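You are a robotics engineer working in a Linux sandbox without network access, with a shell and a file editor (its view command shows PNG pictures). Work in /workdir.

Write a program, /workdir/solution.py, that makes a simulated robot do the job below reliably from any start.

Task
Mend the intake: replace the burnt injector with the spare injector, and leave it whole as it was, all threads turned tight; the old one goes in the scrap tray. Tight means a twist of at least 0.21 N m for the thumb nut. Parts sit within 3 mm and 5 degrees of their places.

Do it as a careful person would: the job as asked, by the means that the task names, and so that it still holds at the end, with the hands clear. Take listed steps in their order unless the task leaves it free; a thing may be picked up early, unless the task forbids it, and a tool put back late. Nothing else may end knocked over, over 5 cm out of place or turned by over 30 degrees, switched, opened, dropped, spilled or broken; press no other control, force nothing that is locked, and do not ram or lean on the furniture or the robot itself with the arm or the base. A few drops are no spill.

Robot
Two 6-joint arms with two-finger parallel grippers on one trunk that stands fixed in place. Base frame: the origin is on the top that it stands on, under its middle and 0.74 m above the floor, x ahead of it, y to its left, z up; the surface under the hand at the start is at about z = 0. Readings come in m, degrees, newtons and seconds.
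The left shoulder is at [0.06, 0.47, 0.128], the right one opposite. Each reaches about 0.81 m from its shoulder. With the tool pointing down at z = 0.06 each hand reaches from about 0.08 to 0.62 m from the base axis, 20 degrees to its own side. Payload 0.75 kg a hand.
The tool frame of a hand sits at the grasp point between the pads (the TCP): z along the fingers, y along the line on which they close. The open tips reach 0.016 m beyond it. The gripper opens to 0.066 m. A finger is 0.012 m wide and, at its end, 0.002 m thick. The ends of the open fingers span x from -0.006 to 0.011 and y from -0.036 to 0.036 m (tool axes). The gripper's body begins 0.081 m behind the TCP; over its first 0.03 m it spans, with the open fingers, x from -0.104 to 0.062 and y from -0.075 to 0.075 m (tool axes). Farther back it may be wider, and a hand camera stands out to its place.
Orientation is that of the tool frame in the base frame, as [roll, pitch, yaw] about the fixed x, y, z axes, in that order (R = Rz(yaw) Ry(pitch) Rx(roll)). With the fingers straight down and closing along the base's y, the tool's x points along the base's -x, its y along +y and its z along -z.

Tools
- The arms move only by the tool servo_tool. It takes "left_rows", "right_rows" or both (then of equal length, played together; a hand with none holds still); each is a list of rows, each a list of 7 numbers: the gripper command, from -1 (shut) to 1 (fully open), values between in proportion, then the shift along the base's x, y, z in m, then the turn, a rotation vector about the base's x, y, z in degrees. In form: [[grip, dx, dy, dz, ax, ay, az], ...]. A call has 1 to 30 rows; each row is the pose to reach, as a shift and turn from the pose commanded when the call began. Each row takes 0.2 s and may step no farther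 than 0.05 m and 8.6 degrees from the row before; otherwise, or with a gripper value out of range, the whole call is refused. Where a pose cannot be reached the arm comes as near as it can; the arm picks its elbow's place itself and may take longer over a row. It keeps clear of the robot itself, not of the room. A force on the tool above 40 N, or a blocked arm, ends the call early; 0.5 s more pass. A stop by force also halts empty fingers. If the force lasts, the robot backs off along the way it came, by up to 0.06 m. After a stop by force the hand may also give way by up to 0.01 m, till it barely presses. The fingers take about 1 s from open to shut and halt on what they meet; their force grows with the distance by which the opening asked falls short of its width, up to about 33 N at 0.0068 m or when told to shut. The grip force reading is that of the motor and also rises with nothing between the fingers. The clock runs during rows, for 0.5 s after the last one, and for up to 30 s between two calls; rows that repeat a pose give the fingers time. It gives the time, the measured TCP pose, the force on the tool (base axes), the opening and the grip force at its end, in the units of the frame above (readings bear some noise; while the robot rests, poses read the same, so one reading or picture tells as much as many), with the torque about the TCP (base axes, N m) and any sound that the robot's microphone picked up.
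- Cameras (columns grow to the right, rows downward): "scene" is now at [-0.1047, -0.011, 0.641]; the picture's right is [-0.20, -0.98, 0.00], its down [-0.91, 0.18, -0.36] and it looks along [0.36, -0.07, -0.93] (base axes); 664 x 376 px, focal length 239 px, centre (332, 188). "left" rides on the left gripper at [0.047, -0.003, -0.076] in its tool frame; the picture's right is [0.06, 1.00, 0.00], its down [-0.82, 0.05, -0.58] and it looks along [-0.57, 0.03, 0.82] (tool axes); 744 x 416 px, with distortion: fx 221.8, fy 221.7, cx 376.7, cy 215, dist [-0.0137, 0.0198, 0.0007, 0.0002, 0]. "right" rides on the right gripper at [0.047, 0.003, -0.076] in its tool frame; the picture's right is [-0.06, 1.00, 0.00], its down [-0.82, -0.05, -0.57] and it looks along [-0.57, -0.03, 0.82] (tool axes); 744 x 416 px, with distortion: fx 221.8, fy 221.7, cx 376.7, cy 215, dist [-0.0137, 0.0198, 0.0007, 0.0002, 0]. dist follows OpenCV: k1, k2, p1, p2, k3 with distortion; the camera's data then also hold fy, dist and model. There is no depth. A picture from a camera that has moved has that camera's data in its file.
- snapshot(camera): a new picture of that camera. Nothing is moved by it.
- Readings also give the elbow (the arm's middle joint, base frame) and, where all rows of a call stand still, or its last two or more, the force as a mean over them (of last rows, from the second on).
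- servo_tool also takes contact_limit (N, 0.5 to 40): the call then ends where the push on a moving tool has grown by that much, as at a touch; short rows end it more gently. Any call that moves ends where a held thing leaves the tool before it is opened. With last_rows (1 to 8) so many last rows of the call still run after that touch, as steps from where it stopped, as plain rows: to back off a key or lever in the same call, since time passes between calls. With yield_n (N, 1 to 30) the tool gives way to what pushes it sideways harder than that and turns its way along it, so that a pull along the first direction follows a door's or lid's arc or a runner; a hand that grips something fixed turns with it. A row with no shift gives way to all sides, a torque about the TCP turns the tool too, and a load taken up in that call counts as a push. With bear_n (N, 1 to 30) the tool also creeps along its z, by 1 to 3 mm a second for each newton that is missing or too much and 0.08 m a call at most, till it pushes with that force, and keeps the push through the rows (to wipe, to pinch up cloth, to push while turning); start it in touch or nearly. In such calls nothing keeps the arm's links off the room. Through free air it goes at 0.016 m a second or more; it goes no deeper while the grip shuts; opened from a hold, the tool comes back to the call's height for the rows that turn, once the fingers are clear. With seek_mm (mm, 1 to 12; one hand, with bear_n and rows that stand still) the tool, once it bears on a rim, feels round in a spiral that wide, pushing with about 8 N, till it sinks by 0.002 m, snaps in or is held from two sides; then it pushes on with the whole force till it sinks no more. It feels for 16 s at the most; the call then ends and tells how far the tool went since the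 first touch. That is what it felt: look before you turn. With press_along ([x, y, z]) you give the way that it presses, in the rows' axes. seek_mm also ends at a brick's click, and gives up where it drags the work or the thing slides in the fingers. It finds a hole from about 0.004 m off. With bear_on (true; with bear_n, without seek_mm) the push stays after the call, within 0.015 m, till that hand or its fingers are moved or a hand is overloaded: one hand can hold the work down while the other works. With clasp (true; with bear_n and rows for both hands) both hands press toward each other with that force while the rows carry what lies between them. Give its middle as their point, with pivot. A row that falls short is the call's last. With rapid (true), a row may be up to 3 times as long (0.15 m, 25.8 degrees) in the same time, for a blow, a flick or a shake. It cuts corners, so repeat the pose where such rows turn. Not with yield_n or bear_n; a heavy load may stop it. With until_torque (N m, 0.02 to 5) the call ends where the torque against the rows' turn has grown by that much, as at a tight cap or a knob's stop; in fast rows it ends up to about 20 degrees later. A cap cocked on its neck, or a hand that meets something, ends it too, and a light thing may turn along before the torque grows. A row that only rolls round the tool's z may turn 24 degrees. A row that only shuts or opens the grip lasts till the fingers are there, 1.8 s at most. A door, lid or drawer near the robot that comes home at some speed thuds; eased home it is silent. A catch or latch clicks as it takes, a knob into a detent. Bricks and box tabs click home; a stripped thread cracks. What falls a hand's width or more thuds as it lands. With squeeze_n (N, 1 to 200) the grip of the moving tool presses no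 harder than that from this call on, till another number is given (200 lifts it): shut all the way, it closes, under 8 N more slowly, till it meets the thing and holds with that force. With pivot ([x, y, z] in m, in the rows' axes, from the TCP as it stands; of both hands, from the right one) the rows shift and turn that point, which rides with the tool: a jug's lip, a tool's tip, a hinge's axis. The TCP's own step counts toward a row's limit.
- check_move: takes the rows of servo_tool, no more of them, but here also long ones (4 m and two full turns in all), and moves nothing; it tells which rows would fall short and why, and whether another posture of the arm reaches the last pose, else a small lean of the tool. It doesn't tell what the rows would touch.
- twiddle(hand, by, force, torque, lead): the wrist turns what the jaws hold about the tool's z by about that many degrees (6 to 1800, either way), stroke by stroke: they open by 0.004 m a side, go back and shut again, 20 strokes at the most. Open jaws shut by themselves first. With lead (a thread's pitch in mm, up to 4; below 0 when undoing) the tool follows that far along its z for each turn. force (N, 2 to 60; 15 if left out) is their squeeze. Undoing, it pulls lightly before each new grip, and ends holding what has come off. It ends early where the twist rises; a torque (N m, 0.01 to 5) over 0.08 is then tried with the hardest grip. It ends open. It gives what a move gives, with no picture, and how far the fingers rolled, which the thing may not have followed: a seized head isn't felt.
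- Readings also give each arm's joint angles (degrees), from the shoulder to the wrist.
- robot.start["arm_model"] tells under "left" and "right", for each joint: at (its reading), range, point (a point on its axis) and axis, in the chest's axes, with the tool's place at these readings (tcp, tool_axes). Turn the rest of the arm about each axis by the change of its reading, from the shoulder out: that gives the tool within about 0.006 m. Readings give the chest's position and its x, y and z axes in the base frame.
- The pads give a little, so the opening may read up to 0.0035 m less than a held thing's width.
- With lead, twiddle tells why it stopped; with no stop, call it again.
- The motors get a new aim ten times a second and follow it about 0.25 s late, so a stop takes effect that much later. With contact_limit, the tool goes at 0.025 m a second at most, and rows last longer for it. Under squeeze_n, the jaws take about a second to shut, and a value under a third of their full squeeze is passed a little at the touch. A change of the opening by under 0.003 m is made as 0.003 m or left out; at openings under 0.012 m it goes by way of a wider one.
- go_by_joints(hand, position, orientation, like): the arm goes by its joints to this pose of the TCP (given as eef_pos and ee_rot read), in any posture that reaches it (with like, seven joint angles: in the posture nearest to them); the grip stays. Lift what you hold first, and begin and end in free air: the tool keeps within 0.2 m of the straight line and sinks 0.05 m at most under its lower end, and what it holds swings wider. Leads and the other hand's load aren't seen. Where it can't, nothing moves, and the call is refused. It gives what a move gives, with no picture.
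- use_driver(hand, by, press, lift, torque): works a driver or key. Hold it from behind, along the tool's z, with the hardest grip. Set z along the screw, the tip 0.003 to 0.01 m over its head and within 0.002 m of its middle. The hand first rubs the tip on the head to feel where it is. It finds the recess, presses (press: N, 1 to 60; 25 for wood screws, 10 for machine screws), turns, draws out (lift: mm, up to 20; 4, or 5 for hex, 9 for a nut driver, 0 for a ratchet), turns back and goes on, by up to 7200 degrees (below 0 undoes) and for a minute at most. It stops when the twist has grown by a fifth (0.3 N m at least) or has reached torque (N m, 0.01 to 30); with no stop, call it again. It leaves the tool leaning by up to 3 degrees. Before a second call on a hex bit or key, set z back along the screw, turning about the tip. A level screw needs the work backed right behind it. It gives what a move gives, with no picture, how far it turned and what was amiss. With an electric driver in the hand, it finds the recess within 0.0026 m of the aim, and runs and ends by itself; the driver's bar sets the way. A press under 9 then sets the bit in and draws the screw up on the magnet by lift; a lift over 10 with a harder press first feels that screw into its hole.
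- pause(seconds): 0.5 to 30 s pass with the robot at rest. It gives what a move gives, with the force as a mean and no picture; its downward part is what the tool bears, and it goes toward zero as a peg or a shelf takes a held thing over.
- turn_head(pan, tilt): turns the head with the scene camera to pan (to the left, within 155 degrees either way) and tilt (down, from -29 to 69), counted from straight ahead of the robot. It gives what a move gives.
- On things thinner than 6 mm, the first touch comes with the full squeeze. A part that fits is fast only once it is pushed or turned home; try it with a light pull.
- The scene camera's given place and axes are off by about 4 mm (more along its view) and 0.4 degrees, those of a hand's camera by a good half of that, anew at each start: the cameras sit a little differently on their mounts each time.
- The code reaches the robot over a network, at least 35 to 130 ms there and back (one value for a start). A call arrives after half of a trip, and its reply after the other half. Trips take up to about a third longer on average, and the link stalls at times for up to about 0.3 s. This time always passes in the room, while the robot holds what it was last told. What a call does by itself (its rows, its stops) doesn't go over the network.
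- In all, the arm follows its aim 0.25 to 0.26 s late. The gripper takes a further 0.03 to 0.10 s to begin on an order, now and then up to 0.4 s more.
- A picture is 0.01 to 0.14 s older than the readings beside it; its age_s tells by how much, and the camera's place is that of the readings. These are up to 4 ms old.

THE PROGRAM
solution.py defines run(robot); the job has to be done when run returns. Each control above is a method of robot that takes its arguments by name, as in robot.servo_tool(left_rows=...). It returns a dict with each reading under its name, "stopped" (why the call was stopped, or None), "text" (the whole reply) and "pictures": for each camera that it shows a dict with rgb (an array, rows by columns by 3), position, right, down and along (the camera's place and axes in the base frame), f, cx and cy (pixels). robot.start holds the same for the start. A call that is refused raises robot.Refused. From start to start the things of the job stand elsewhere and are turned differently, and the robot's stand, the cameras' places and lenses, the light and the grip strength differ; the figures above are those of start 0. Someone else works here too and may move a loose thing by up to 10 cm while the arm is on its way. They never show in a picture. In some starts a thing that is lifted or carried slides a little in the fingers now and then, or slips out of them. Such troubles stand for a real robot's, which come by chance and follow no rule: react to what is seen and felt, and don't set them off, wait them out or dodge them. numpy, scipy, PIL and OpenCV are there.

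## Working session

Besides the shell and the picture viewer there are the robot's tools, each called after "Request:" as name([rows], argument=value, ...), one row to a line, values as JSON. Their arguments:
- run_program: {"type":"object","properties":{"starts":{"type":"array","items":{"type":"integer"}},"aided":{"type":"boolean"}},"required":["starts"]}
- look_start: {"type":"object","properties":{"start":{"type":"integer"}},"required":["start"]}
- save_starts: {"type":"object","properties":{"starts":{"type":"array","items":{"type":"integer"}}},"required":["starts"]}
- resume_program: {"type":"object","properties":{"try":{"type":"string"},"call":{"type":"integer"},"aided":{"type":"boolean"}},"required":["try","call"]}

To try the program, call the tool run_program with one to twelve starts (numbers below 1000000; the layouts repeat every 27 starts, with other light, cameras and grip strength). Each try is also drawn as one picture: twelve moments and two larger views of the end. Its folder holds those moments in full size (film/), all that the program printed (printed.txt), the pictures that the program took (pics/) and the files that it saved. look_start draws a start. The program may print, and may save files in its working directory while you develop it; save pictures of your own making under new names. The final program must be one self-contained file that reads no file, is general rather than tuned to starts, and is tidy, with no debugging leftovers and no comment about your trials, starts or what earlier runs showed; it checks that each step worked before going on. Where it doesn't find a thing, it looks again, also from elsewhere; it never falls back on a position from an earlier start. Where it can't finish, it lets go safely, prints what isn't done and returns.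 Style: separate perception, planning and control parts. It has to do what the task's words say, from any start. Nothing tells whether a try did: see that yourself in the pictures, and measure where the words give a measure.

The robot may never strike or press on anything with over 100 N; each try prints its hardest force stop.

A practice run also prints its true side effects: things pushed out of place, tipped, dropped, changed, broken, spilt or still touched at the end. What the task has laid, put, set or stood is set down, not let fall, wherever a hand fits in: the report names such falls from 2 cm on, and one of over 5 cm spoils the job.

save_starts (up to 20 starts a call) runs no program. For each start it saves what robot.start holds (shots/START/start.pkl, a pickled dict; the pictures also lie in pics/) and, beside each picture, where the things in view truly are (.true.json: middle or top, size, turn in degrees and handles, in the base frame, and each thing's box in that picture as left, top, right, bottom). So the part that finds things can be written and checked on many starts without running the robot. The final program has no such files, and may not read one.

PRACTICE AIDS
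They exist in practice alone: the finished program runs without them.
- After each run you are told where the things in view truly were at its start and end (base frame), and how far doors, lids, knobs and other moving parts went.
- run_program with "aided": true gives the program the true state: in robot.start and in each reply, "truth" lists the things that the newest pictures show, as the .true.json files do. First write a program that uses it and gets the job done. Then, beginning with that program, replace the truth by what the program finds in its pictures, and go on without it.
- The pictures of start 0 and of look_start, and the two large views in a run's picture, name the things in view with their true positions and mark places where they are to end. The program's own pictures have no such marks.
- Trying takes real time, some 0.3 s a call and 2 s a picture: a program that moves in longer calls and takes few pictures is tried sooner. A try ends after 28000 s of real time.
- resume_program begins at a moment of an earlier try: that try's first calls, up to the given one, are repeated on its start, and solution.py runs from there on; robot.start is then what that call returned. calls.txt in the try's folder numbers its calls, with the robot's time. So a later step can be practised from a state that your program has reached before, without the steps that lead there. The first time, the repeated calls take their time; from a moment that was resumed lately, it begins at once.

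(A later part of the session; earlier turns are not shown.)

```bash
cd /workdir/dev; cat src/38_scene.py src/40_arm.py src/45_plan.py
```

```text
# ======================================================================================
# Perception, part 5: what is known of the scene
# ======================================================================================

CLOSE_RANGE = 0.24


class Scene:
    """The things of the job and their believed poses; a pose is None while a thing is lost or held."""

    def __init__(self, shoulders):
        self.intake = Thing("intake", INTAKE, [((-0.032, 0.046, 0.012), RED), ((0, -0.036, 0.157), BRASS)])
        self.tray = Thing("scrap tray", TRAY, [((0, 0, 0.03), RED)], solids=TRAY_WALLS)
        patches = [((x, y, z), PAPER) for x in (-0.1, 0, 0.1) for y, z in ((-0.05, 0.08), (0.03, 0))]
        self.leaflet = Thing("leaflet", LEAFLET, patches, solids=LEAFLET_SPACE)
        self.nut, self.cap = a_nut(), a_cap()
        self.burnt = an_injector("burnt injector", BROWN, (52, 36, 22))
        self.spare = an_injector("spare injector", YELLOW, (140, 140, 140))
        self.parts = [self.nut, self.cap, self.burnt, self.spare]
        self.robot = [Body(MAST, np.eye(4)), *(Body(ARM_FOOT, pose(place * [1, 1, 0])) for place in shoulders)]
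        self.bench, self.bench_points, self.free_places = None, np.zeros((0, 3)), []

    def solids(self, *without):
        things = [self.intake, self.tray, self.leaflet, *self.parts]
        return self.robot + [thing.solid for thing in things if thing.frame is not None and thing not in without]

    def landmarks(self):
        """The bodies that are fixed to the intake, and all the others."""
        fixed = [self.intake, *(part for part in self.parts if part.seated)]
        return [thing.body for thing in fixed if thing.frame is not None], self.solids(*fixed)

    def seat_of(self, part):
        return self.intake.frame @ part.seat

    def assume_assembled(self):
        for part in (self.nut, self.cap, self.burnt):
            part.frame, part.seated, part.inspected = self.seat_of(part), True, True

    def lose(self, thing, near=None):
        if thing.frame is not None or near is not None:
            thing.last_place = near if thing.frame is None else thing.frame[:3, 3]
        thing.frame = None
        if thing in self.parts:
            thing.seated = thing.inspected = False

    def ground(self, place):
        """The height of what a small thing would lie on there."""
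        bodies = [thing.solid for thing in (self.intake, self.tray) if thing.frame is not None]
        return max(0.0, 0.03 - cast(bodies, np.r_[place[:2], 0.03], -Z[None])[0][0])

    def map_bench(self, view):
        """Add what an overview shows of the bench to its outline."""
        self.bench_points = np.vstack([self.bench_points, Finder(view, self.robot).bench_places()])
        if len(self.bench_points) > 200:
            self.bench = Region(self.bench_points)

    def map_free_places(self, view):
        """Note the places of the bench that show bare, but for what known things hide."""
        finder = Finder(view, self.solids())
        disc = np.array([[x, y, 0] for x in range(-5, 6) for y in range(-5, 6) if x * x + y * y <= 26]) * 0.01
        grid = np.array(list(itertools.product(np.arange(-0.3, 0.8, 0.04), np.arange(-0.6, 0.61, 0.04), [0.0])))
        self.free_places = [place for place in grid[self.bench.depth(grid) > 0.06]
                            if finder.unclaimed(place + disc).mean() > 0.9]

    def perches(self, thing):
        """Poses off the level ground in which a part may have come to rest."""
        if thing not in self.parts:
            return []
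        frames = [self.intake.frame @ hole for hole in REST_HOLES if thing.stemmed]
        if not any(part.seated and part.seat[2, 3] == thing.seat[2, 3] for part in self.parts):
            frames += [shifted(self.seat_of(thing), share * thing.entry * Z) for share in (0, 0.5, 1)]
        return [frame @ upright((0, 0, 0), yaw) for frame in frames for yaw in range(0, 360, 30)]

    def find(self, view, thing):
        """Look for a thing anywhere in a picture; True if it shows."""
        finder = Finder(view, self.solids(thing) + view.own)
        if thing is self.leaflet:
            finder.keep_to(self.bench)
        sighting = finder.find(thing, self.bench, self.ground, self.perches(thing))
        if sighting is None:
            return False
        thing.frame = sighting.frame
        if thing in self.parts:
            thing.seated, thing.inspected = False, norm(thing.body.middle - view.eye) < CLOSE_RANGE
            if thing.inspected:
                self.track(view, thing)
        return True

    def track(self, view, thing, shift=2 * MM, lift=1.5 * MM):
        """Follow a thing that should be near its believed pose; True if it is there."""
        body, others = thing.body, self.solids(thing) + view.own
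        middle, tilt = body.middle, 0.5 if thing.frame[2, 2] > 0.995 else 3.0
        shifts, turns = [shift * X, shift * Y, lift * Z], [tilt * X, tilt * Y, 5 * Z]
        match = fit(view, [body], others, middle, freedom(middle, shifts, turns))
        if thing in self.parts and match.share < 0.62:
            loose = fit(view, [body], others, middle, freedom(middle, (shift + 2 * MM) * np.eye(3), 12 * np.eye(3)))
            match = loose if loose.share > match.share + 0.1 else match
        if match.share > LEAST_SHARE:
            thing.frame = match.motion @ thing.frame
        return match.share > LEAST_SHARE

    def track_in_hand(self, view, tool, load):
        """Follow a held part, whose frame is given in the tool's, as it slides between the pads."""
        body, others = load.moved(tool), self.solids() + view.own[:len(FINGERS)]
        pad, (x, y, z) = apply(tool, PAD), tool[:3, :3].T
        matches = [fit(view, [body], others, pad, freedom(pad, [way * x, 0.3 * MM * y, way * z],
                                                          [0.5 * x, turn * y, 0.5 * z, turn * body.frame[:3, 2]]))
                   for way, turn in ((1.2 * MM, 2.0), (4 * MM, 10.0))]
        match = matches[1] if matches[1].share > matches[0].share + 0.06 else matches[0]
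        if match.share > LEAST_SHARE:
            load.frame = inverse(tool) @ match.motion @ body.frame
        return match.share > LEAST_SHARE

    def check_seat(self, view, part):
        """Measure a part that should be at its seat, and note whether it is home; None if it doesn't show."""
        if not self.track(view, part, 0.5 * MM, 2.5 * MM):
            return None
        seat = self.seat_of(part)
        shift, turn = difference(part.frame, seat)
        highest = THREAD_LENGTH if part is self.nut else 0.0
        askew = angle_between(part.frame[:3, 2], Z) if part.round else norm(turn)
        part.seated = norm(shift[:2]) < 2.5 * MM and -3 * MM < shift[2] < highest + 2.5 * MM and askew < 3.2
        part.inspected = True
        if part.seated:
            part.frame = upright(seat[:3, 3] + np.clip(shift[2], 0, highest) * Z, heading(part.frame[:, 0]))
        return part.seated

    def on_stud(self):
        shift = difference(self.nut.frame, self.seat_of(self.nut))[0]
        return norm(shift[:2]) < 4 * MM and abs(shift[2]) < self.nut.entry

    def in_tray(self, part):
        if self.tray.frame is None:
            return False
        return bool(np.all(np.abs(apply(inverse(self.tray.frame), part.body.middle)) < (0.06, 0.045, 0.05)))


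# ======================================================================================
# Planning, part 1: the arms' kinematics
# ======================================================================================

MOVING_JOINTS = [0, 1, 3, 4, 5, 6]


class Linkage:
    """An arm with waist, shoulder, elbow and a three-joint wrist, measured from its model."""

    def __init__(self, model, chest):
        points, at = np.array(model["point"]) + chest, np.array(model["at"])
        self.side = float(np.sign(model["axis"][0][2]))
        self.shoulder, elbow, wrist = points[1], points[3], points[5]
        self.upper, self.fore = norm(elbow - self.shoulder), norm(wrist - elbow)
        self.hand = norm(np.array(model["tcp"]) + chest - wrist)
        upper_arm = about_z(-self.side * at[0]) @ (elbow - self.shoulder)
        self.crook = float(np.degrees(np.arctan2(upper_arm[0], upper_arm[2]))) - at[1]
        self.limits = np.array(model["range"])[MOVING_JOINTS]

    def forward(self, q):
        """The tool's pose, and the places of elbow and wrist."""
        waist = about_z(self.side * q[0])
        elbow = self.shoulder + self.upper * (waist @ about_y(q[1] + self.crook))[:, 2]
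        forearm = waist @ about_y(q[1] + q[2])
        wrist = elbow + self.fore * forearm[:, 2]
        axes = forearm @ about_z(self.side * q[3]) @ about_y(q[4]) @ about_z(self.side * q[5])
        return pose(wrist + self.hand * axes[:, 2], axes), elbow, wrist

    def spheres(self, q):
        """Middles and radii that cover the links; the upper arm runs straight, then crooks to the elbow."""
        _, elbow, wrist = self.forward(q)
        crook = self.shoulder + self.upper * (about_z(self.side * q[0]) @ about_y(q[1]))[:, 2]
        middles = np.vstack([np.linspace(self.shoulder, crook, 16)[6:], np.linspace(elbow, wrist, 10)])
        return middles, np.r_[np.linspace(0.033, 0.04, 10), np.full(10, 0.05)]

    def solve(self, tool):
        """Joint angles (elbow up, wrist bent down) for a tool pose, or None beyond reach."""
        reach = tool[:3, 3] - self.hand * tool[:3, 2] - self.shoulder
        span = norm(reach)
        if not 0.1 < span < self.upper + self.fore:
            return None
        bend = np.arccos((span ** 2 - self.upper ** 2 - self.fore ** 2) / (2 * self.upper * self.fore))
        lean = np.arctan2(norm(reach[:2]), reach[2])
        lean -= np.arctan2(self.fore * np.sin(bend), self.upper + self.fore * np.cos(bend))
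        waist, shoulder, elbow = heading(reach), np.degrees(lean) - self.crook, np.degrees(bend) + self.crook
        rest = (about_z(waist) @ about_y(shoulder + elbow)).T @ tool[:3, :3]
        roll, spin = heading(rest[:2, 2]), heading([-rest[2, 0], rest[2, 1]])
        pitch = np.degrees(np.arccos(np.clip(rest[2, 2], -1, 1)))
        return np.array([self.side * waist, shoulder, elbow, self.side * roll, pitch, self.side * spin])

    def jacobian(self, q):
        """The tool's shift (m) and turn (degrees) for one degree of each joint."""
        tool = self.forward(q)[0]
        return np.column_stack([np.concatenate(difference(self.forward(q + 1e-3 * e)[0], tool)) / 1e-3
                                for e in np.eye(6)])


# ======================================================================================
# Planning, part 2: room to move
# ======================================================================================

AMPLE = 0.03
TRAVEL_MARGIN = 0.012


def skin(shapes, spacing):
    """Points spread over the surfaces of some shapes."""
    found = []
    for shape in shapes:
        steps = [np.linspace(low, high, 2 + int((high - low) / spacing))
                 for low, high in zip(shape.corners.min(0), shape.corners.max(0))]
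        grid = np.stack(np.meshgrid(*steps), -1).reshape(-1, 3)
        points = np.vstack([grid[np.abs(shape.distance(grid)) < 0.6 * spacing], shape.corners])
        for _ in range(4):
            gap = shape.distance(points)
            slope = np.column_stack([shape.distance(points + 1e-6 * axis) - gap for axis in np.eye(3)])
            points = points - gap[:, None] * unit(slope)
        found.append(points)
    return np.vstack(found)


FINGER_SKIN = skin(FINGERS[1], 6 * MM)
FINGER_MARGINS = np.interp(FINGER_SKIN[:, 2], (-0.06, 0.01), (4 * MM, 1 * MM))
PALM_SKIN = skin([box((-104, 62), (-75, 75), (-135, -81), ROBOT_GREY, 999),
                  box((32, 66), (-22, 22), (-90, -68), ROBOT_GREY, 999)], 12 * MM)
PALM_MARGIN = 7 * MM


def clearance(hand, joints, opening, solids, load=None):
    """The least room, beyond their margins, that an arm, its hand and its load have; AMPLE at most."""
    tool, (links, radii) = hand.tool(joints), hand.linkage.spheres(joints)
    fingers = [(FINGER_SKIN + opening / 2 * Y) * [1, side, 1] for side in (-1, 1)]
    carried = load.corners if load else np.zeros((0, 3))
    points = np.vstack([apply(tool, np.vstack([*fingers, PALM_SKIN, carried])), links])
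    margins = np.r_[FINGER_MARGINS, FINGER_MARGINS, np.full(len(PALM_SKIN), PALM_MARGIN), np.zeros(len(carried)), radii]
    least = min(AMPLE, (points[:, 2] - margins).min())
    for body in solids:
        local, corners = apply(inverse(body.frame), points), np.vstack([shape.corners for shape in body.shapes])
        near = np.maximum(corners.min(0) - local, local - corners.max(0)).max(1) < margins + max(least, 0)
        if near.any():
            least = min(least, *((shape.distance(local[near]) - margins[near]).min() for shape in body.shapes))
    return least


def reach(hand, tool):
    """The joints for a pose if they are well within the arm's limits, else None."""
    joints = hand.joints_for(tool)
    if joints is None:
        return None
    low = np.maximum(hand.linkage.limits[:, 0] + 6, [-135, -99, hand.linkage.crook + 20, -130, 18, -180])
    high = np.minimum(hand.linkage.limits[:, 1] - 6, [135, 99, 180, 130, 180, 180])
    return joints if np.all((low < joints) & (joints < high)) else None


def home(waist=0.0):
    """The joints with the hand drawn in and held high."""
    return np.array([waist, -17.0, 80.0, 0.0, 117.0, 0.0])


def raised(hand, joints, height):
    """The joints with the tool lifted to a height, and drawn in as far as that needs; None if none do."""
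    tool = hand.tool(joints)
    if tool[2, 3] >= height:
        return joints
    inward = unit((hand.linkage.shoulder - tool[:3, 3]) * [1, 1, 0])
    for way in np.arange(0, 0.2, 0.02):
        found = reach(hand, shifted(tool, (height - tool[2, 3]) * Z + way * inward))
        if found is not None and np.abs(found - joints)[[3, 5]].max() < 90:
            return found
    return None


def route(hand, start, goal, opening, solids, load):
    """The lowest way through joint space that keeps its distance, as a list of joints; None if all touch."""
    def room(joints):
        return clearance(hand, joints, opening, solids, load)

    def ways():
        lowest = min(hand.tool(start)[2, 3], hand.tool(goal)[2, 3])
        for tucked, height in itertools.product((False, True), np.arange(min(lowest, 0.38), 0.40, 0.025)):
            first, last = raised(hand, start, height), raised(hand, goal, height)
            if first is not None and last is not None:
                yield [start, first, *([home(first[0]), home(last[0])] if tucked else []), last, goal]

    def steps(way):
        for a, b in zip(way, way[1:]):
            yield from np.linspace(a, b, 1 + int(np.ceil(norm((b - a) * [1, 1, 1, 0.5, 0.5, 0.25]) / 2.0)))[1:]

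    best, most = None, min(0.0, room(start), room(goal)) - 1 * MM
    enough = min(TRAVEL_MARGIN, room(start), room(goal)) - 1 * MM
    for way in ways():
        least = AMPLE
        for joints in steps(way):
            least = min(least, room(joints))
            if least < min(enough, most):
                break
        if least >= enough:
            return way[1:]
        if least > most:
            best, most = way[1:], least
    return best


# ======================================================================================
# Planning, part 3: which hand takes a part how, and where it goes
# ======================================================================================

HOVER = 0.055
LIFT = 0.02
FINGER_ROOM = 0.013
NUT_HOLD = 0.034


@dataclass(eq=False)
class Grasp:
    """A hand's tool pose in the frame of a part."""
    hand: str
    frame: np.ndarray
    width: float
    cost: float


@dataclass(eq=False)
class Spot:
    """A pose to put a part in, on a thing or on the bench; it goes in from so far above."""
    local: np.ndarray
    on: Thing = None
    entry: float = 0.0
    cost: float = 0.0
    is_seat: bool = False

    @property
    def frame(self):
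        return self.local if self.on is None else self.on.frame @ self.local


@dataclass
class Strokes:
    """The hand that turns the nut, and the range in which its last joint is free to."""
    hand: str
    low: float
    high: float


def lean(tool):
    return float(np.degrees(np.arccos(np.clip(-tool[2, 2], -1, 1))))


def yaws(step):
    return [upright((0, 0, 0), yaw) for yaw in range(0, 360, step)]


class Planner:
    """Chooses hands, grasps, spots and viewpoints for the scene as it is believed to be."""

    MOST_LEAN = 65.0
    LEAN_COST = 1 / 12
    AWKWARD = 6.0

    def __init__(self, scene, hands):
        self.scene, self.hands = scene, hands

    def seat_spots(self, part):
        rise = THREAD_LENGTH if part is self.scene.nut else 0.0
        return [Spot(shifted(part.seat, rise * Z) @ yaw, self.scene.intake, part.entry - rise, is_seat=True)
                for yaw in yaws(30 if part.round else 360)]

    def tray_spots(self):
        return [Spot(pose((x, 0, TRAY_FLOOR)) @ yaw, self.scene.tray, cost=20 * abs(x))
                for x in (0, -0.025, 0.025) for yaw in yaws(30)]

    def parking_spots(self, part, rests=(np.eye(4),)):
        """Free holes of the rest, and places on the bench that are near the intake and in the open."""
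        scene, spots = self.scene, []
        others = [other.solid for other in scene.parts if other is not part and other.frame is not None]
        for hole in REST_HOLES if part.stemmed else ():
            mouth = apply(scene.intake.frame @ hole, 0.025 * Z)
            if all(other.distance(mouth[None])[0] > 0.02 for other in others):
                spots += [Spot(hole @ yaw, scene.intake, 0.016, 4 * hole[1, 3]) for yaw in yaws(45)]
        places = np.reshape(scene.free_places, (-1, 3))
        room = np.min([body.distance(places + 0.01 * Z) for body in scene.solids(part)], axis=0)
        costs = 1.5 + 4 * np.linalg.norm(places - scene.intake.frame[:3, 3], axis=1)
        costs += 20 * np.maximum(0.09 - room, 0) + 20 * np.maximum(0.14 - scene.bench.depth(places), 0)
        if scene.leaflet.frame is not None:
            ways = np.linspace(scene.intake.frame[:3, 3], places, 12) + 0.1 * Z
            costs += 40 * np.maximum(0.08 - scene.leaflet.solid.distance(ways.reshape(-1, 3)), 0).reshape(12, -1).mean(0)
        for k in [k for k in np.argsort(costs) if room[k] > 0.055][:60]:
            spots += [Spot(pose(places[k]) @ yaw @ rest, cost=costs[k] + (rest[2, 2] < 0.9))
                      for rest in rests for yaw in yaws(45)]
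        return spots

    def grasps(self, part, frame):
        """The ways of both hands to pinch a part, some with their line of closing level in that pose."""
        for grip in part.grips:
            up = (frame @ grip.frame)[2, :3]
            spins = grip.spins or dict.fromkeys(heading(up) * (abs(up[2]) < 0.99) + np.arange(0, 360, 30), 0.0)
            tilts = {sign * tilt for tilt in grip.tilts for sign in (-1, 1)}
            for hand, spin, tilt in itertools.product(self.hands, spins, tilts):
                axes = about_z(spin) @ about_y(tilt) @ DOWN
                yield Grasp(hand, grip.frame @ pose(axes=axes) @ pose(-PAD), grip.width, grip.cost + spins[spin])

    def effort(self, grasp, spot, solids):
        """The cost of taking or leaving a part at a spot with a grasp; infinite where it can't be done."""
        hand, tool = self.hands[grasp.hand], spot.frame @ grasp.frame
        if lean(tool) > self.MOST_LEAN:
            return np.inf
        postures = []
        for place in (tool, backed(tool, HOVER / 2), backed(tool, HOVER), shifted(tool, (spot.entry + LIFT) * Z)):
            postures.append(reach(hand, place))
            if postures[-1] is None or np.abs(postures[-1] - postures[0]).max() > 45:
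                return np.inf
        room = AMPLE
        for joints in postures:
            room = min(room, clearance(hand, joints, grasp.width + FINGER_ROOM, solids))
            if room < 0:
                return np.inf
        _, _, elbow, roll, _, spin = postures[0]
        return (self.LEAN_COST * lean(tool) + max(0, 80 - elbow) / 25 + abs(roll) / 60
                + max(0, abs(spin) - 130) / 25 + max(0, 1 - room / (4 * MM)))

    def cheapest(self, grasps, spots, solids, patience=2500):
        """The cost, grasp and spot of the best pair; an infinite cost if no pair will do."""
        best = np.inf, None, None
        if not grasps or not spots:
            return best
        frames = np.array([spot.frame for spot in spots])
        tools = np.einsum("sij,gjk->gsik", frames, np.array([grasp.frame for grasp in grasps]))
        leans = np.degrees(np.arccos(np.clip(-tools[..., 2, 2], -1, 1)))
        links = [self.hands[grasp.hand].linkage for grasp in grasps]
        wrists = tools[..., :3, 3] - links[0].hand * tools[..., :3, 2]
        spans = np.linalg.norm(wrists - np.array([link.shoulder for link in links])[:, None], axis=-1)
        given = np.add.outer([grasp.cost for grasp in grasps], [spot.cost for spot in spots])
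        possible = (leans < self.MOST_LEAN) & (spans < links[0].upper + links[0].fore)
        bounds = np.where(possible, given + self.LEAN_COST * leans, np.inf)
        for g, s in zip(*np.unravel_index(np.argsort(bounds, axis=None)[:patience], bounds.shape)):
            if bounds[g, s] >= best[0] - 0.2:
                break
            cost = given[g, s] + self.effort(grasps[g], spots[s], solids)
            if cost < best[0]:
                best = cost, grasps[g], spots[s]
        return best

    def usable(self, part, spots, solids):
        """The grasps that work at one of some spots, with that effort added to their costs."""
        priced = ((self.cheapest([grasp], spots, solids, 12)[0], grasp) for grasp in self.grasps(part, spots[0].frame))
        return [replace(grasp, cost=cost) for cost, grasp in priced if cost < np.inf]

    def transfer(self, part, spots, at_work):
        """The grasp for a part's next move, and a spot to stop at if it can't go straight to its goal."""
        solids = self.scene.solids(part)
        takes = self.usable(part, [Spot(part.frame, entry=part.entry)], solids)
        takes = [replace(grasp, cost=grasp.cost + 0.5 * (grasp.hand != at_work)) for grasp in takes]
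        cost, grasp, _ = self.cheapest(takes, spots, solids)
        options = [(cost, grasp, None)]
        if takes and cost > self.AWKWARD + min(spot.cost for spot in spots):
            leaves = self.usable(part, spots, solids)
            for stop in sorted(self.parking_spots(part, part.rests), key=lambda spot: spot.cost):
                cost, grasp, _ = self.cheapest(takes, [stop], solids, 6)
                if grasp:
                    onward = self.cheapest(leaves, [stop], solids, 6)[0]
                    options.append((cost + min(onward, 99 - 9 * stop.frame[2, 2]) - 1.5 * stop.cost, grasp, stop))
                    if sum(option[0] < 80 for option in options) > 40:
                        break
        return min(options, key=lambda option: option[0])[1:]

    def spot_for(self, hand, load, width, spots):
        """The best of some spots for a part as it now sits in a hand, or None."""
        return self.cheapest([Grasp(hand, inverse(load.frame), width, 0.0)], spots, self.scene.solids())[2]

    def nut_tool(self, hand, spin):
        """The tool's pose round the nut on its stud, with the last joint at that angle."""
        place = np.r_[self.scene.seat_of(self.scene.nut)[:2, 3], self.scene.nut.frame[2, 3] + NUT_HOLD]
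        joints = self.hands[hand].joints_for(pose(place, DOWN))
        return None if joints is None else self.hands[hand].tool(np.r_[joints[:5], spin])

    def strokes(self):
        """The best hand and range to turn the nut with, or None."""
        nut, options = self.scene.nut, []
        solids, spins = self.scene.solids(nut), np.arange(-160, 161, 16)
        for hand in self.hands:
            if self.nut_tool(hand, 0) is not None:
                grasps = [Grasp(hand, self.nut_tool(hand, spin), nut.grips[0].width, 0.0) for spin in spins]
                efforts = [self.effort(grasp, Spot(np.eye(4)), solids) for grasp in grasps]
                for free, run in itertools.groupby(range(len(spins)), key=lambda k: efforts[k] < np.inf):
                    run = list(run)
                    if free and len(run) > 4:
                        cost = min(efforts[k] for k in run) - 0.15 * len(run)
                        options.append((cost, Strokes(hand, spins[run[0]], spins[run[-1]])))
        return min(options, key=lambda option: option[0], default=(0, None))[1]

    def lookouts(self, place, distance, postures, load=None):
        """Hands and joints that point the fingers at a place from free air, the easiest first."""
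        options, solids = [], self.scene.solids()
        for (name, now), yaw, slant, extra in itertools.product(postures.items(), range(0, 360, 45), (0, 20, 40),
                                                                (0, 0.04, 0.1)):
            hand = self.hands[name]
            outward = unit((place - hand.linkage.shoulder) * [1, 1, 0])
            tool = backed(pose(place, rotation(slant * np.cross(outward, Z)) @ about_z(yaw) @ DOWN), distance + extra)
            joints = reach(hand, tool)
            if joints is not None:
                options.append((slant / 15 + 50 * extra + np.abs(joints - now).sum() / 150, name, joints))
        for _, name, joints in sorted(options, key=lambda option: option[0]):
            if clearance(self.hands[name], joints, FULL_OPENING, solids, load) > 0.018:
                yield name, joints
```

```bash
cd /workdir/dev; cat src/60_control.py; cat dbg.py; cat b.sh ed.py
```

```text
# ======================================================================================
# Control, part 1: one arm with its hand and camera
# ======================================================================================

class Setback(Exception):
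    """A step went wrong in a way that can be made good."""


class DeadEnd(Exception):
    """The job can't go on."""


class Drive:
    """Tracks the pose that an arm is commanded to, and how far its joints lag behind that.

    A joint comes to rest short of its command by a sag, plus a dead band against its last
    direction. A Kalman filter learns both, and any error in the commanded pose, from free moves.
    """

    BAND = np.array([0.27, 0.55, 0.5, 0.25, 0.25, 0.35])
    SAG = np.array([0.1, 0.4, 0.5, 0.3, 0.3, 0.15])

    def __init__(self, linkage, joints):
        self.linkage, self.joints = linkage, joints
        self.sag, self.band = np.zeros(6), self.BAND.copy()
        self.covariance = np.diag(np.r_[np.zeros(6), self.SAG, 0.35 * self.BAND] ** 2)
        self.aim, self.exact = None, False
        self.restart(linkage.forward(joints)[0], exact=False)

    def restart(self, aim, exact):
        """Begin anew from a commanded pose that is known exactly, or roughly."""
        self.aim, self.exact = aim, exact
        self.covariance[:6, :] = self.covariance[:, :6] = 0
        self.covariance[:6, :6] = np.diag(np.array([4.0, 4.0, 5.0, 1.0, 1.0, 0.6]) * (0.02 if exact else 1)) ** 2

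    def aimed_joints(self, joints):
        shift, turn = difference(self.aim, self.linkage.forward(joints)[0])
        solved = self.linkage.solve(self.aim)
        if solved is None:
            return joints + np.linalg.lstsq(self.linkage.jacobian(joints), np.r_[shift, turn], rcond=1e-4)[0]
        return joints + wrap(solved - joints)

    def strain(self, joints):
        return self.aimed_joints(joints) - joints - self.sag

    def learn(self, joints, direction):
        """Take in where the joints came to rest; direction is -1 to 1, and 0 where one stood still."""
        kept = np.exp(-0.002 - norm((joints - self.joints)[1:5]) / 90.0)
        fade = np.r_[np.ones(6), np.full(6, kept), np.ones(6)]
        self.joints, self.sag = joints, self.sag * kept
        growth = np.r_[np.full(3, 0.02), np.full(3, 0.002), np.sqrt(1 - kept ** 2) * self.SAG,
                       (0.02 + 0.2 * np.sqrt(1 - kept ** 2)) * self.BAND]
        self.covariance = self.covariance * np.outer(fade, fade) + np.diag(growth ** 2)
        to_base = np.eye(6) * MM
        to_base[3:, 3:] = self.aim[:3, :3]
        slopes = np.hstack([-np.linalg.solve(self.linkage.jacobian(joints), to_base), np.eye(6), np.diag(direction)])
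        surprise = self.strain(joints) - direction * self.band
        noise = np.diag((0.1 + (1 - np.abs(direction)) * self.band) ** 2)
        if surprise @ np.linalg.solve(slopes @ self.covariance @ slopes.T + noise, surprise) > 60:
            self.covariance[:6, :6] += np.diag([8.0, 8.0, 8.0, 1.5, 1.5, 1.5]) ** 2
        gain = self.covariance @ slopes.T @ np.linalg.inv(slopes @ self.covariance @ slopes.T + noise)
        change = gain @ surprise
        self.covariance -= gain @ slopes @ self.covariance
        self.aim = pose(self.aim[:3, 3] + change[:3] * MM, self.aim[:3, :3] @ rotation(change[3:6]))
        self.sag += change[6:12]
        self.band = np.clip(self.band + change[12:], 0.2 * self.BAND, 3.5 * self.BAND)


class Arm:
    """Moves one arm to true poses, works its fingers, and takes pictures with its camera."""

    def __init__(self, robot, hand):
        self.robot, self.hand, self.reading = robot, hand, robot.start
        self.linkage = Linkage(robot.start["arm_model"][hand], np.array(robot.start["chest position"]))
        self.estimate = HandEstimate(self.linkage)
        self.drive = Drive(self.linkage, self.joints)
        self.grip = 1.0
        self.load, self.width = None, 0.0

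    def read(self, name):
        return np.array(self.reading[f"{self.hand}_{name}"], float)

    @property
    def read_pose(self):
        return pose(self.read("eef_pos"), Rotation.from_euler("xyz", self.read("ee_rot"), degrees=True).as_matrix())

    @property
    def joints(self):
        coarse = self.read("joint angles")[MOVING_JOINTS]
        solved = self.linkage.solve(self.read_pose)
        return solved if solved is not None and np.abs(solved - coarse).max() < 0.4 else coarse

    @property
    def tool(self):
        return self.estimate.tool(self.joints)

    @property
    def opening(self):
        return float(self.read("opening"))

    def picture(self):
        view = View(self.robot.snapshot(camera=self.hand)["pictures"][self.hand])
        if self.estimate.mount is None:
            self.estimate.measure_mount(view, self.read_pose, self.opening)
        self.estimate.age(self.joints)
        self.estimate.place(view, self.opening, self.load)
        return view

    def anchor(self):
        """Give the robot the believed command outright, so that it is known exactly."""
        aim = self.drive.aim
        angles = Rotation.from_matrix(aim[:3, :3]).as_euler("xyz", degrees=True)
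        try:
            self.reading = self.robot.go_by_joints(hand=self.hand, position=aim[:3, 3].tolist(),
                                                   orientation=angles.tolist(), like=self.read("joint angles").tolist())
        except self.robot.Refused:
            return
        self.drive.restart(aim, exact=True)

    def send(self, aims, **options):
        """Play commanded poses as the rows of one call; True if it ended at the torque asked for."""
        rows = [[self.grip, *np.concatenate(difference(aim, self.drive.aim)).tolist()] for aim in aims]
        self.reading = self.robot.servo_tool(**{f"{self.hand}_rows": rows}, **options)
        self.drive.aim, stopped = aims[-1], self.reading["stopped"] or ""
        if stopped:
            self.drive.restart(self.read_pose, exact=False)
        if self.load and ("left the tool" in stopped or self.opening < self.width - 6 * MM):
            self.load = None
            raise Setback("the part slipped out of the fingers")
        if stopped and not ("until_torque" in options and "torque grew" in stopped):
            raise Setback(stopped)
        return bool(stopped)

    def command(self, aims, step=0.03, roll=22.5, **options):
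        """Command joint angles in turn, with as many rows between them as the limits ask for."""
        rows, last = [], self.drive.aimed_joints(self.joints)
        for aim in aims:
            rolling = np.abs(aim - last)[:5].max() < 1e-6
            for count in itertools.count(1):
                poses = [self.linkage.forward(joints)[0] for joints in np.linspace(last, aim, count + 1)]
                if np.abs(aim - last).max() / count < 24 and all(
                        norm(shift) < step and norm(turn) < (roll if rolling else 7.5)
                        for shift, turn in map(difference, poses[1:], poses)):
                    break
            rows, last = rows + poses[1:], aim
        while rows:
            turned = np.cumsum([norm(turn) for _, turn in map(difference, rows, [self.drive.aim, *rows])])
            count = min(30, int(np.sum(turned < 175)))
            if self.send(rows[:count], **options):
                return True
            rows = rows[count:]
        return False

    def follow(self, path, step=0.03, free=True):
        """Go through joint readings, each joint aimed past its goal by its sag and dead band."""
        drive, before, last, aims = self.drive, self.joints, self.joints, []
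        direction = np.clip(drive.strain(last) / drive.band, -1, 1)
        run = np.zeros(6)
        for joints in path:
            change = joints - last
            direction = np.clip(direction + change / 0.04, -1, 1)
            run = np.where(change * run > 0, run + change, change)
            aims.append(joints + drive.sag + direction * drive.band)
            last = joints
        self.command(aims, step)
        if free:
            moved = (np.abs(self.joints - before) > 0.12) | (np.abs(run) > 0.12)
            drive.learn(self.joints, np.where(moved & (np.abs(direction) == 1), direction, 0.0))

    def line(self, goal, step=0.008, free=True):
        """Move the tool straight to a pose."""
        start = self.tool
        shift, turn = difference(goal, start)
        count = int(np.ceil(max(norm(shift) / step, norm(turn) / 6.0, 1)))
        path = [self.estimate.joints_for(between(start, goal, (k + 1) / count)) for k in range(count)]
        if any(joints is None or np.abs(joints - self.joints).max() > 100 for joints in path):
            raise Setback("the way is out of reach")
        self.follow(path, max(1.6 * step, 0.015), free)

    def settle(self, goal, within=0.9 * MM, tries=3):
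        """Correct the tool's pose until it is close to the goal."""
        for _ in range(tries):
            shift, turn = difference(goal, self.tool)
            if norm(shift * [1, 1, 0.5]) < within and norm(turn) < 0.7:
                return
            self.line(goal)

    def press_down(self, goal, beyond, step=3 * MM):
        """Sink toward a pose in small steps until something holds the tool up; False if nothing did."""
        for height in np.arange(self.tool[2, 3] - goal[2, 3] - step, -beyond - 2 * step, -step):
            self.line(shifted(goal, height * Z), free=False)
            if self.tool[2, 3] - goal[2, 3] - height > 3 * MM:
                return True
        return False

    def ease(self):
        """Stop pressing, and stay."""
        self.line(shifted(self.tool, 0.2 * MM * Z), free=False)

    def roll(self, spin, pace=22.5, **options):
        """Turn the last joint alone to an angle; True if it ended at the torque asked for."""
        return self.command([np.r_[self.drive.aimed_joints(self.joints)[:5], spin]], roll=pace, **options)

    def open(self, opening):
        self.load, self.grip = None, float(np.clip(2 * opening / FULL_OPENING - 1, -1, 1))
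        self.send([self.drive.aim])

    def shut(self, width, squeeze=200):
        """Pinch something; False if what lies between the fingers hasn't that width."""
        self.width, self.grip = width, -1.0
        self.send([self.drive.aim], squeeze_n=squeeze)
        return -4 * MM < self.opening - width < 1.5 * MM


# ---- development harness (not part of the final program)
import pickle, time, functools, traceback
np.set_printoptions(suppress=True, linewidth=220, precision=1)
LOG = []; STATE = dict(t0=time.process_time(), m=None, truth={}, n=0, t=0.)
def P(*a): print('[%3d %4.0f]' % (STATE['n'], STATE['t']), *a)
def tr(name):
    t = STATE['truth'].get(name)
    return '' if t is None else 'TRUE %s y%s t%s' % (np.array(t.get('centre', t.get('top'))) * 1000, t['yaw'], t.get('tilt'))
def fr(f): return 'None' if f is None else '%s y%.1f t%.1f' % (f[:3, 3] * 1000, heading(f[:, 0]), angle_between(f[:3, 2], Z))
def hook(cls, name):
    def deco(fn):
        old = getattr(cls, name); setattr(cls, name, lambda self, *a, **k: fn(old, self, *a, **k))
    return deco
LAST = []
_fit = fit
def fit(*a, **k):
    m = _fit(*a, **k); LAST.append(m); return m
def shares():
    s = ' '.join('%.2f/%d' % (m.share, m.count) for m in LAST); LAST.clear(); return s
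def keep(view, tag):
    m = STATE['m']; sc = m.scene
    LOG.append(dict(tag='%d %s' % (STATE['n'], tag), rgb=view.rgb, frame=view.frame, focal=view.focal, centre=view.centre, lens=view.lens,
                    things={t.name: t.frame for t in [sc.intake, sc.tray, sc.leaflet, *sc.parts]}, truth=dict(STATE['truth']),
                    tool=m.arm and m.arm.tool, opening=m.arm and m.arm.opening, load=m.arm and m.arm.load and m.arm.load.frame))
@hook(HandEstimate, 'observe')
def _(old, self, view, *a):
    LAST.clear(); before = self.tool(self.joints); r = old(self, view, *a); s, t = difference(self.tool(self.joints), before)
    P('  look#%d' % len(LOG), shares(), r, s * 1000, t); return r
@hook(Explorer, 'look')
def _(old, self, *a, **k):
    v = old(self, *a, **k); keep(v, self.arm.hand); return v
@hook(Explorer, 'overview')
def _(old, self, pan):
    v = old(self, pan); keep(v, 'head%d' % pan); return v
@hook(Scene, 'find')
def _(old, self, view, thing):
    LAST.clear(); r = old(self, view, thing); P('  find#%d' % (len(LOG) - 1), thing.name, r, fr(thing.frame), shares(), tr(thing.name.replace('scrap tray', 'intake scrap'))); return r
@hook(Scene, 'track')
def _(old, self, view, thing, *a):
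    n = len(LAST); r = old(self, view, thing, *a); P('  track', thing.name, r, fr(thing.frame), ' '.join('%.2f/%d' % (m.share, m.count) for m in LAST[n:]), tr(thing.name)); return r
@hook(Scene, 'track_in_hand')
def _(old, self, view, tool, load):
    LAST.clear(); b = load.frame; r = old(self, view, tool, load); s, t = difference(load.frame, b)
    name = next(p.name for p in self.parts if p.shapes is load.shapes)
    P('  inhand', r, shares(), s * 1000, t, fr(tool @ load.frame), tr(name)); return r
@hook(Planner, 'transfer')
def _(old, self, part, spots, at):
    t0 = time.process_time(); g, s = old(self, part, spots, at)
    P('TRANSFER', part.name, g and (g.hand, 'lean %.0f' % lean(part.frame @ g.frame), 'yaw %.0f' % heading(-(part.frame @ g.frame)[:, 0]), round(g.width, 4), round(g.cost, 1)), 'stop', s and fr(s.frame), '%.1fs' % (time.process_time() - t0)); return g, s
@hook(Planner, 'spot_for')
def _(old, self, *a):
    s = old(self, *a); P('SPOT', s and fr(s.frame), s and s.entry); return s
@hook(Planner, 'strokes')
def _(old, self):
    s = old(self); P('STROKES', s); return s
@hook(Arm, 'press_down')
def _(old, self, goal, *a):
    e0 = difference(self.tool, goal)[0] * 1000; r = old(self, goal, *a); P('  press', r, 'from', e0, 'to', difference(self.tool, goal)[0] * 1000, 'F', self.read('wrist_force')); return r
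@hook(Arm, 'shut')
def _(old, self, *a):
    r = old(self, *a); P('  shut', r, round(self.opening * 1000, 1), self.read('finger_force'), self.tool[:3, 3] * 1000); return r
@hook(Mechanic, 'turn_nut')
def _(old, self, *a, **k):
    r = old(self, *a, **k); P('  turn', r, 'j7 %.0f rise %.1f' % (self.arm.joints[5], self.nut_rise() * 1000), 'F', self.arm.read('wrist_force'), 'Tz', self.arm.read('torque')[2], tr('thumb nut')); return r
@hook(Mechanic, 'nut_is_free')
def _(old, self):
    r = old(self); P('  free', r); return r
@hook(Mechanic, '__init__')
def _(old, self, robot):
    old(self, robot); STATE['m'] = self
class Spy:
    def __init__(self, robot): self._r = robot; self.start = robot.start; self.Refused = robot.Refused
    def __getattr__(self, name):
        f = getattr(self._r, name)
        def call(**k):
            if MISCHIEF: k = MISCHIEF(self, name, k) or k
            r = f(**k); STATE['n'] += 1; STATE['t'] = r.get('time_s', STATE['t'])
            for t in r.get('truth', []): STATE['truth'][t['name']] = t
            if r.get('stopped'): P('  STOP', r['stopped'][:90])
            extra = [l for l in r.get('text', '').split('\n') if 'sound' in l or 'heard' in l or 'short' in l]
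            if extra: P('  TEXT', extra)
            return r
        return call
MISCHIEF = None
_run = run
def run(robot):
    try: _run(Spy(robot))
    except Exception: traceback.print_exc(file=__import__('sys').stdout)
    finally:
        pickle.dump(LOG, open('log.pkl', 'wb')); P('cpu %.0f s, looks %d' % (time.process_time() - STATE['t0'], len(LOG)))
cd /workdir/dev; cat src/[1-6]*.py dbg.py $1 > ../solution.py; python3 -c "import ast;ast.parse(open('../solution.py').read())"
def sub(f,a,b,n=1):
    f='/workdir/dev/src/'+f; s=open(f).read(); assert a in s,(f,a); open(f,'w').write(s.replace(a,b,n))
def cut(f,a,b,new):
    f='/workdir/dev/src/'+f; s=open(f).read(); i=s.index(a); j=s.index(b,i) if b else len(s); open(f,'w').write(s[:i]+new+s[j:])
```

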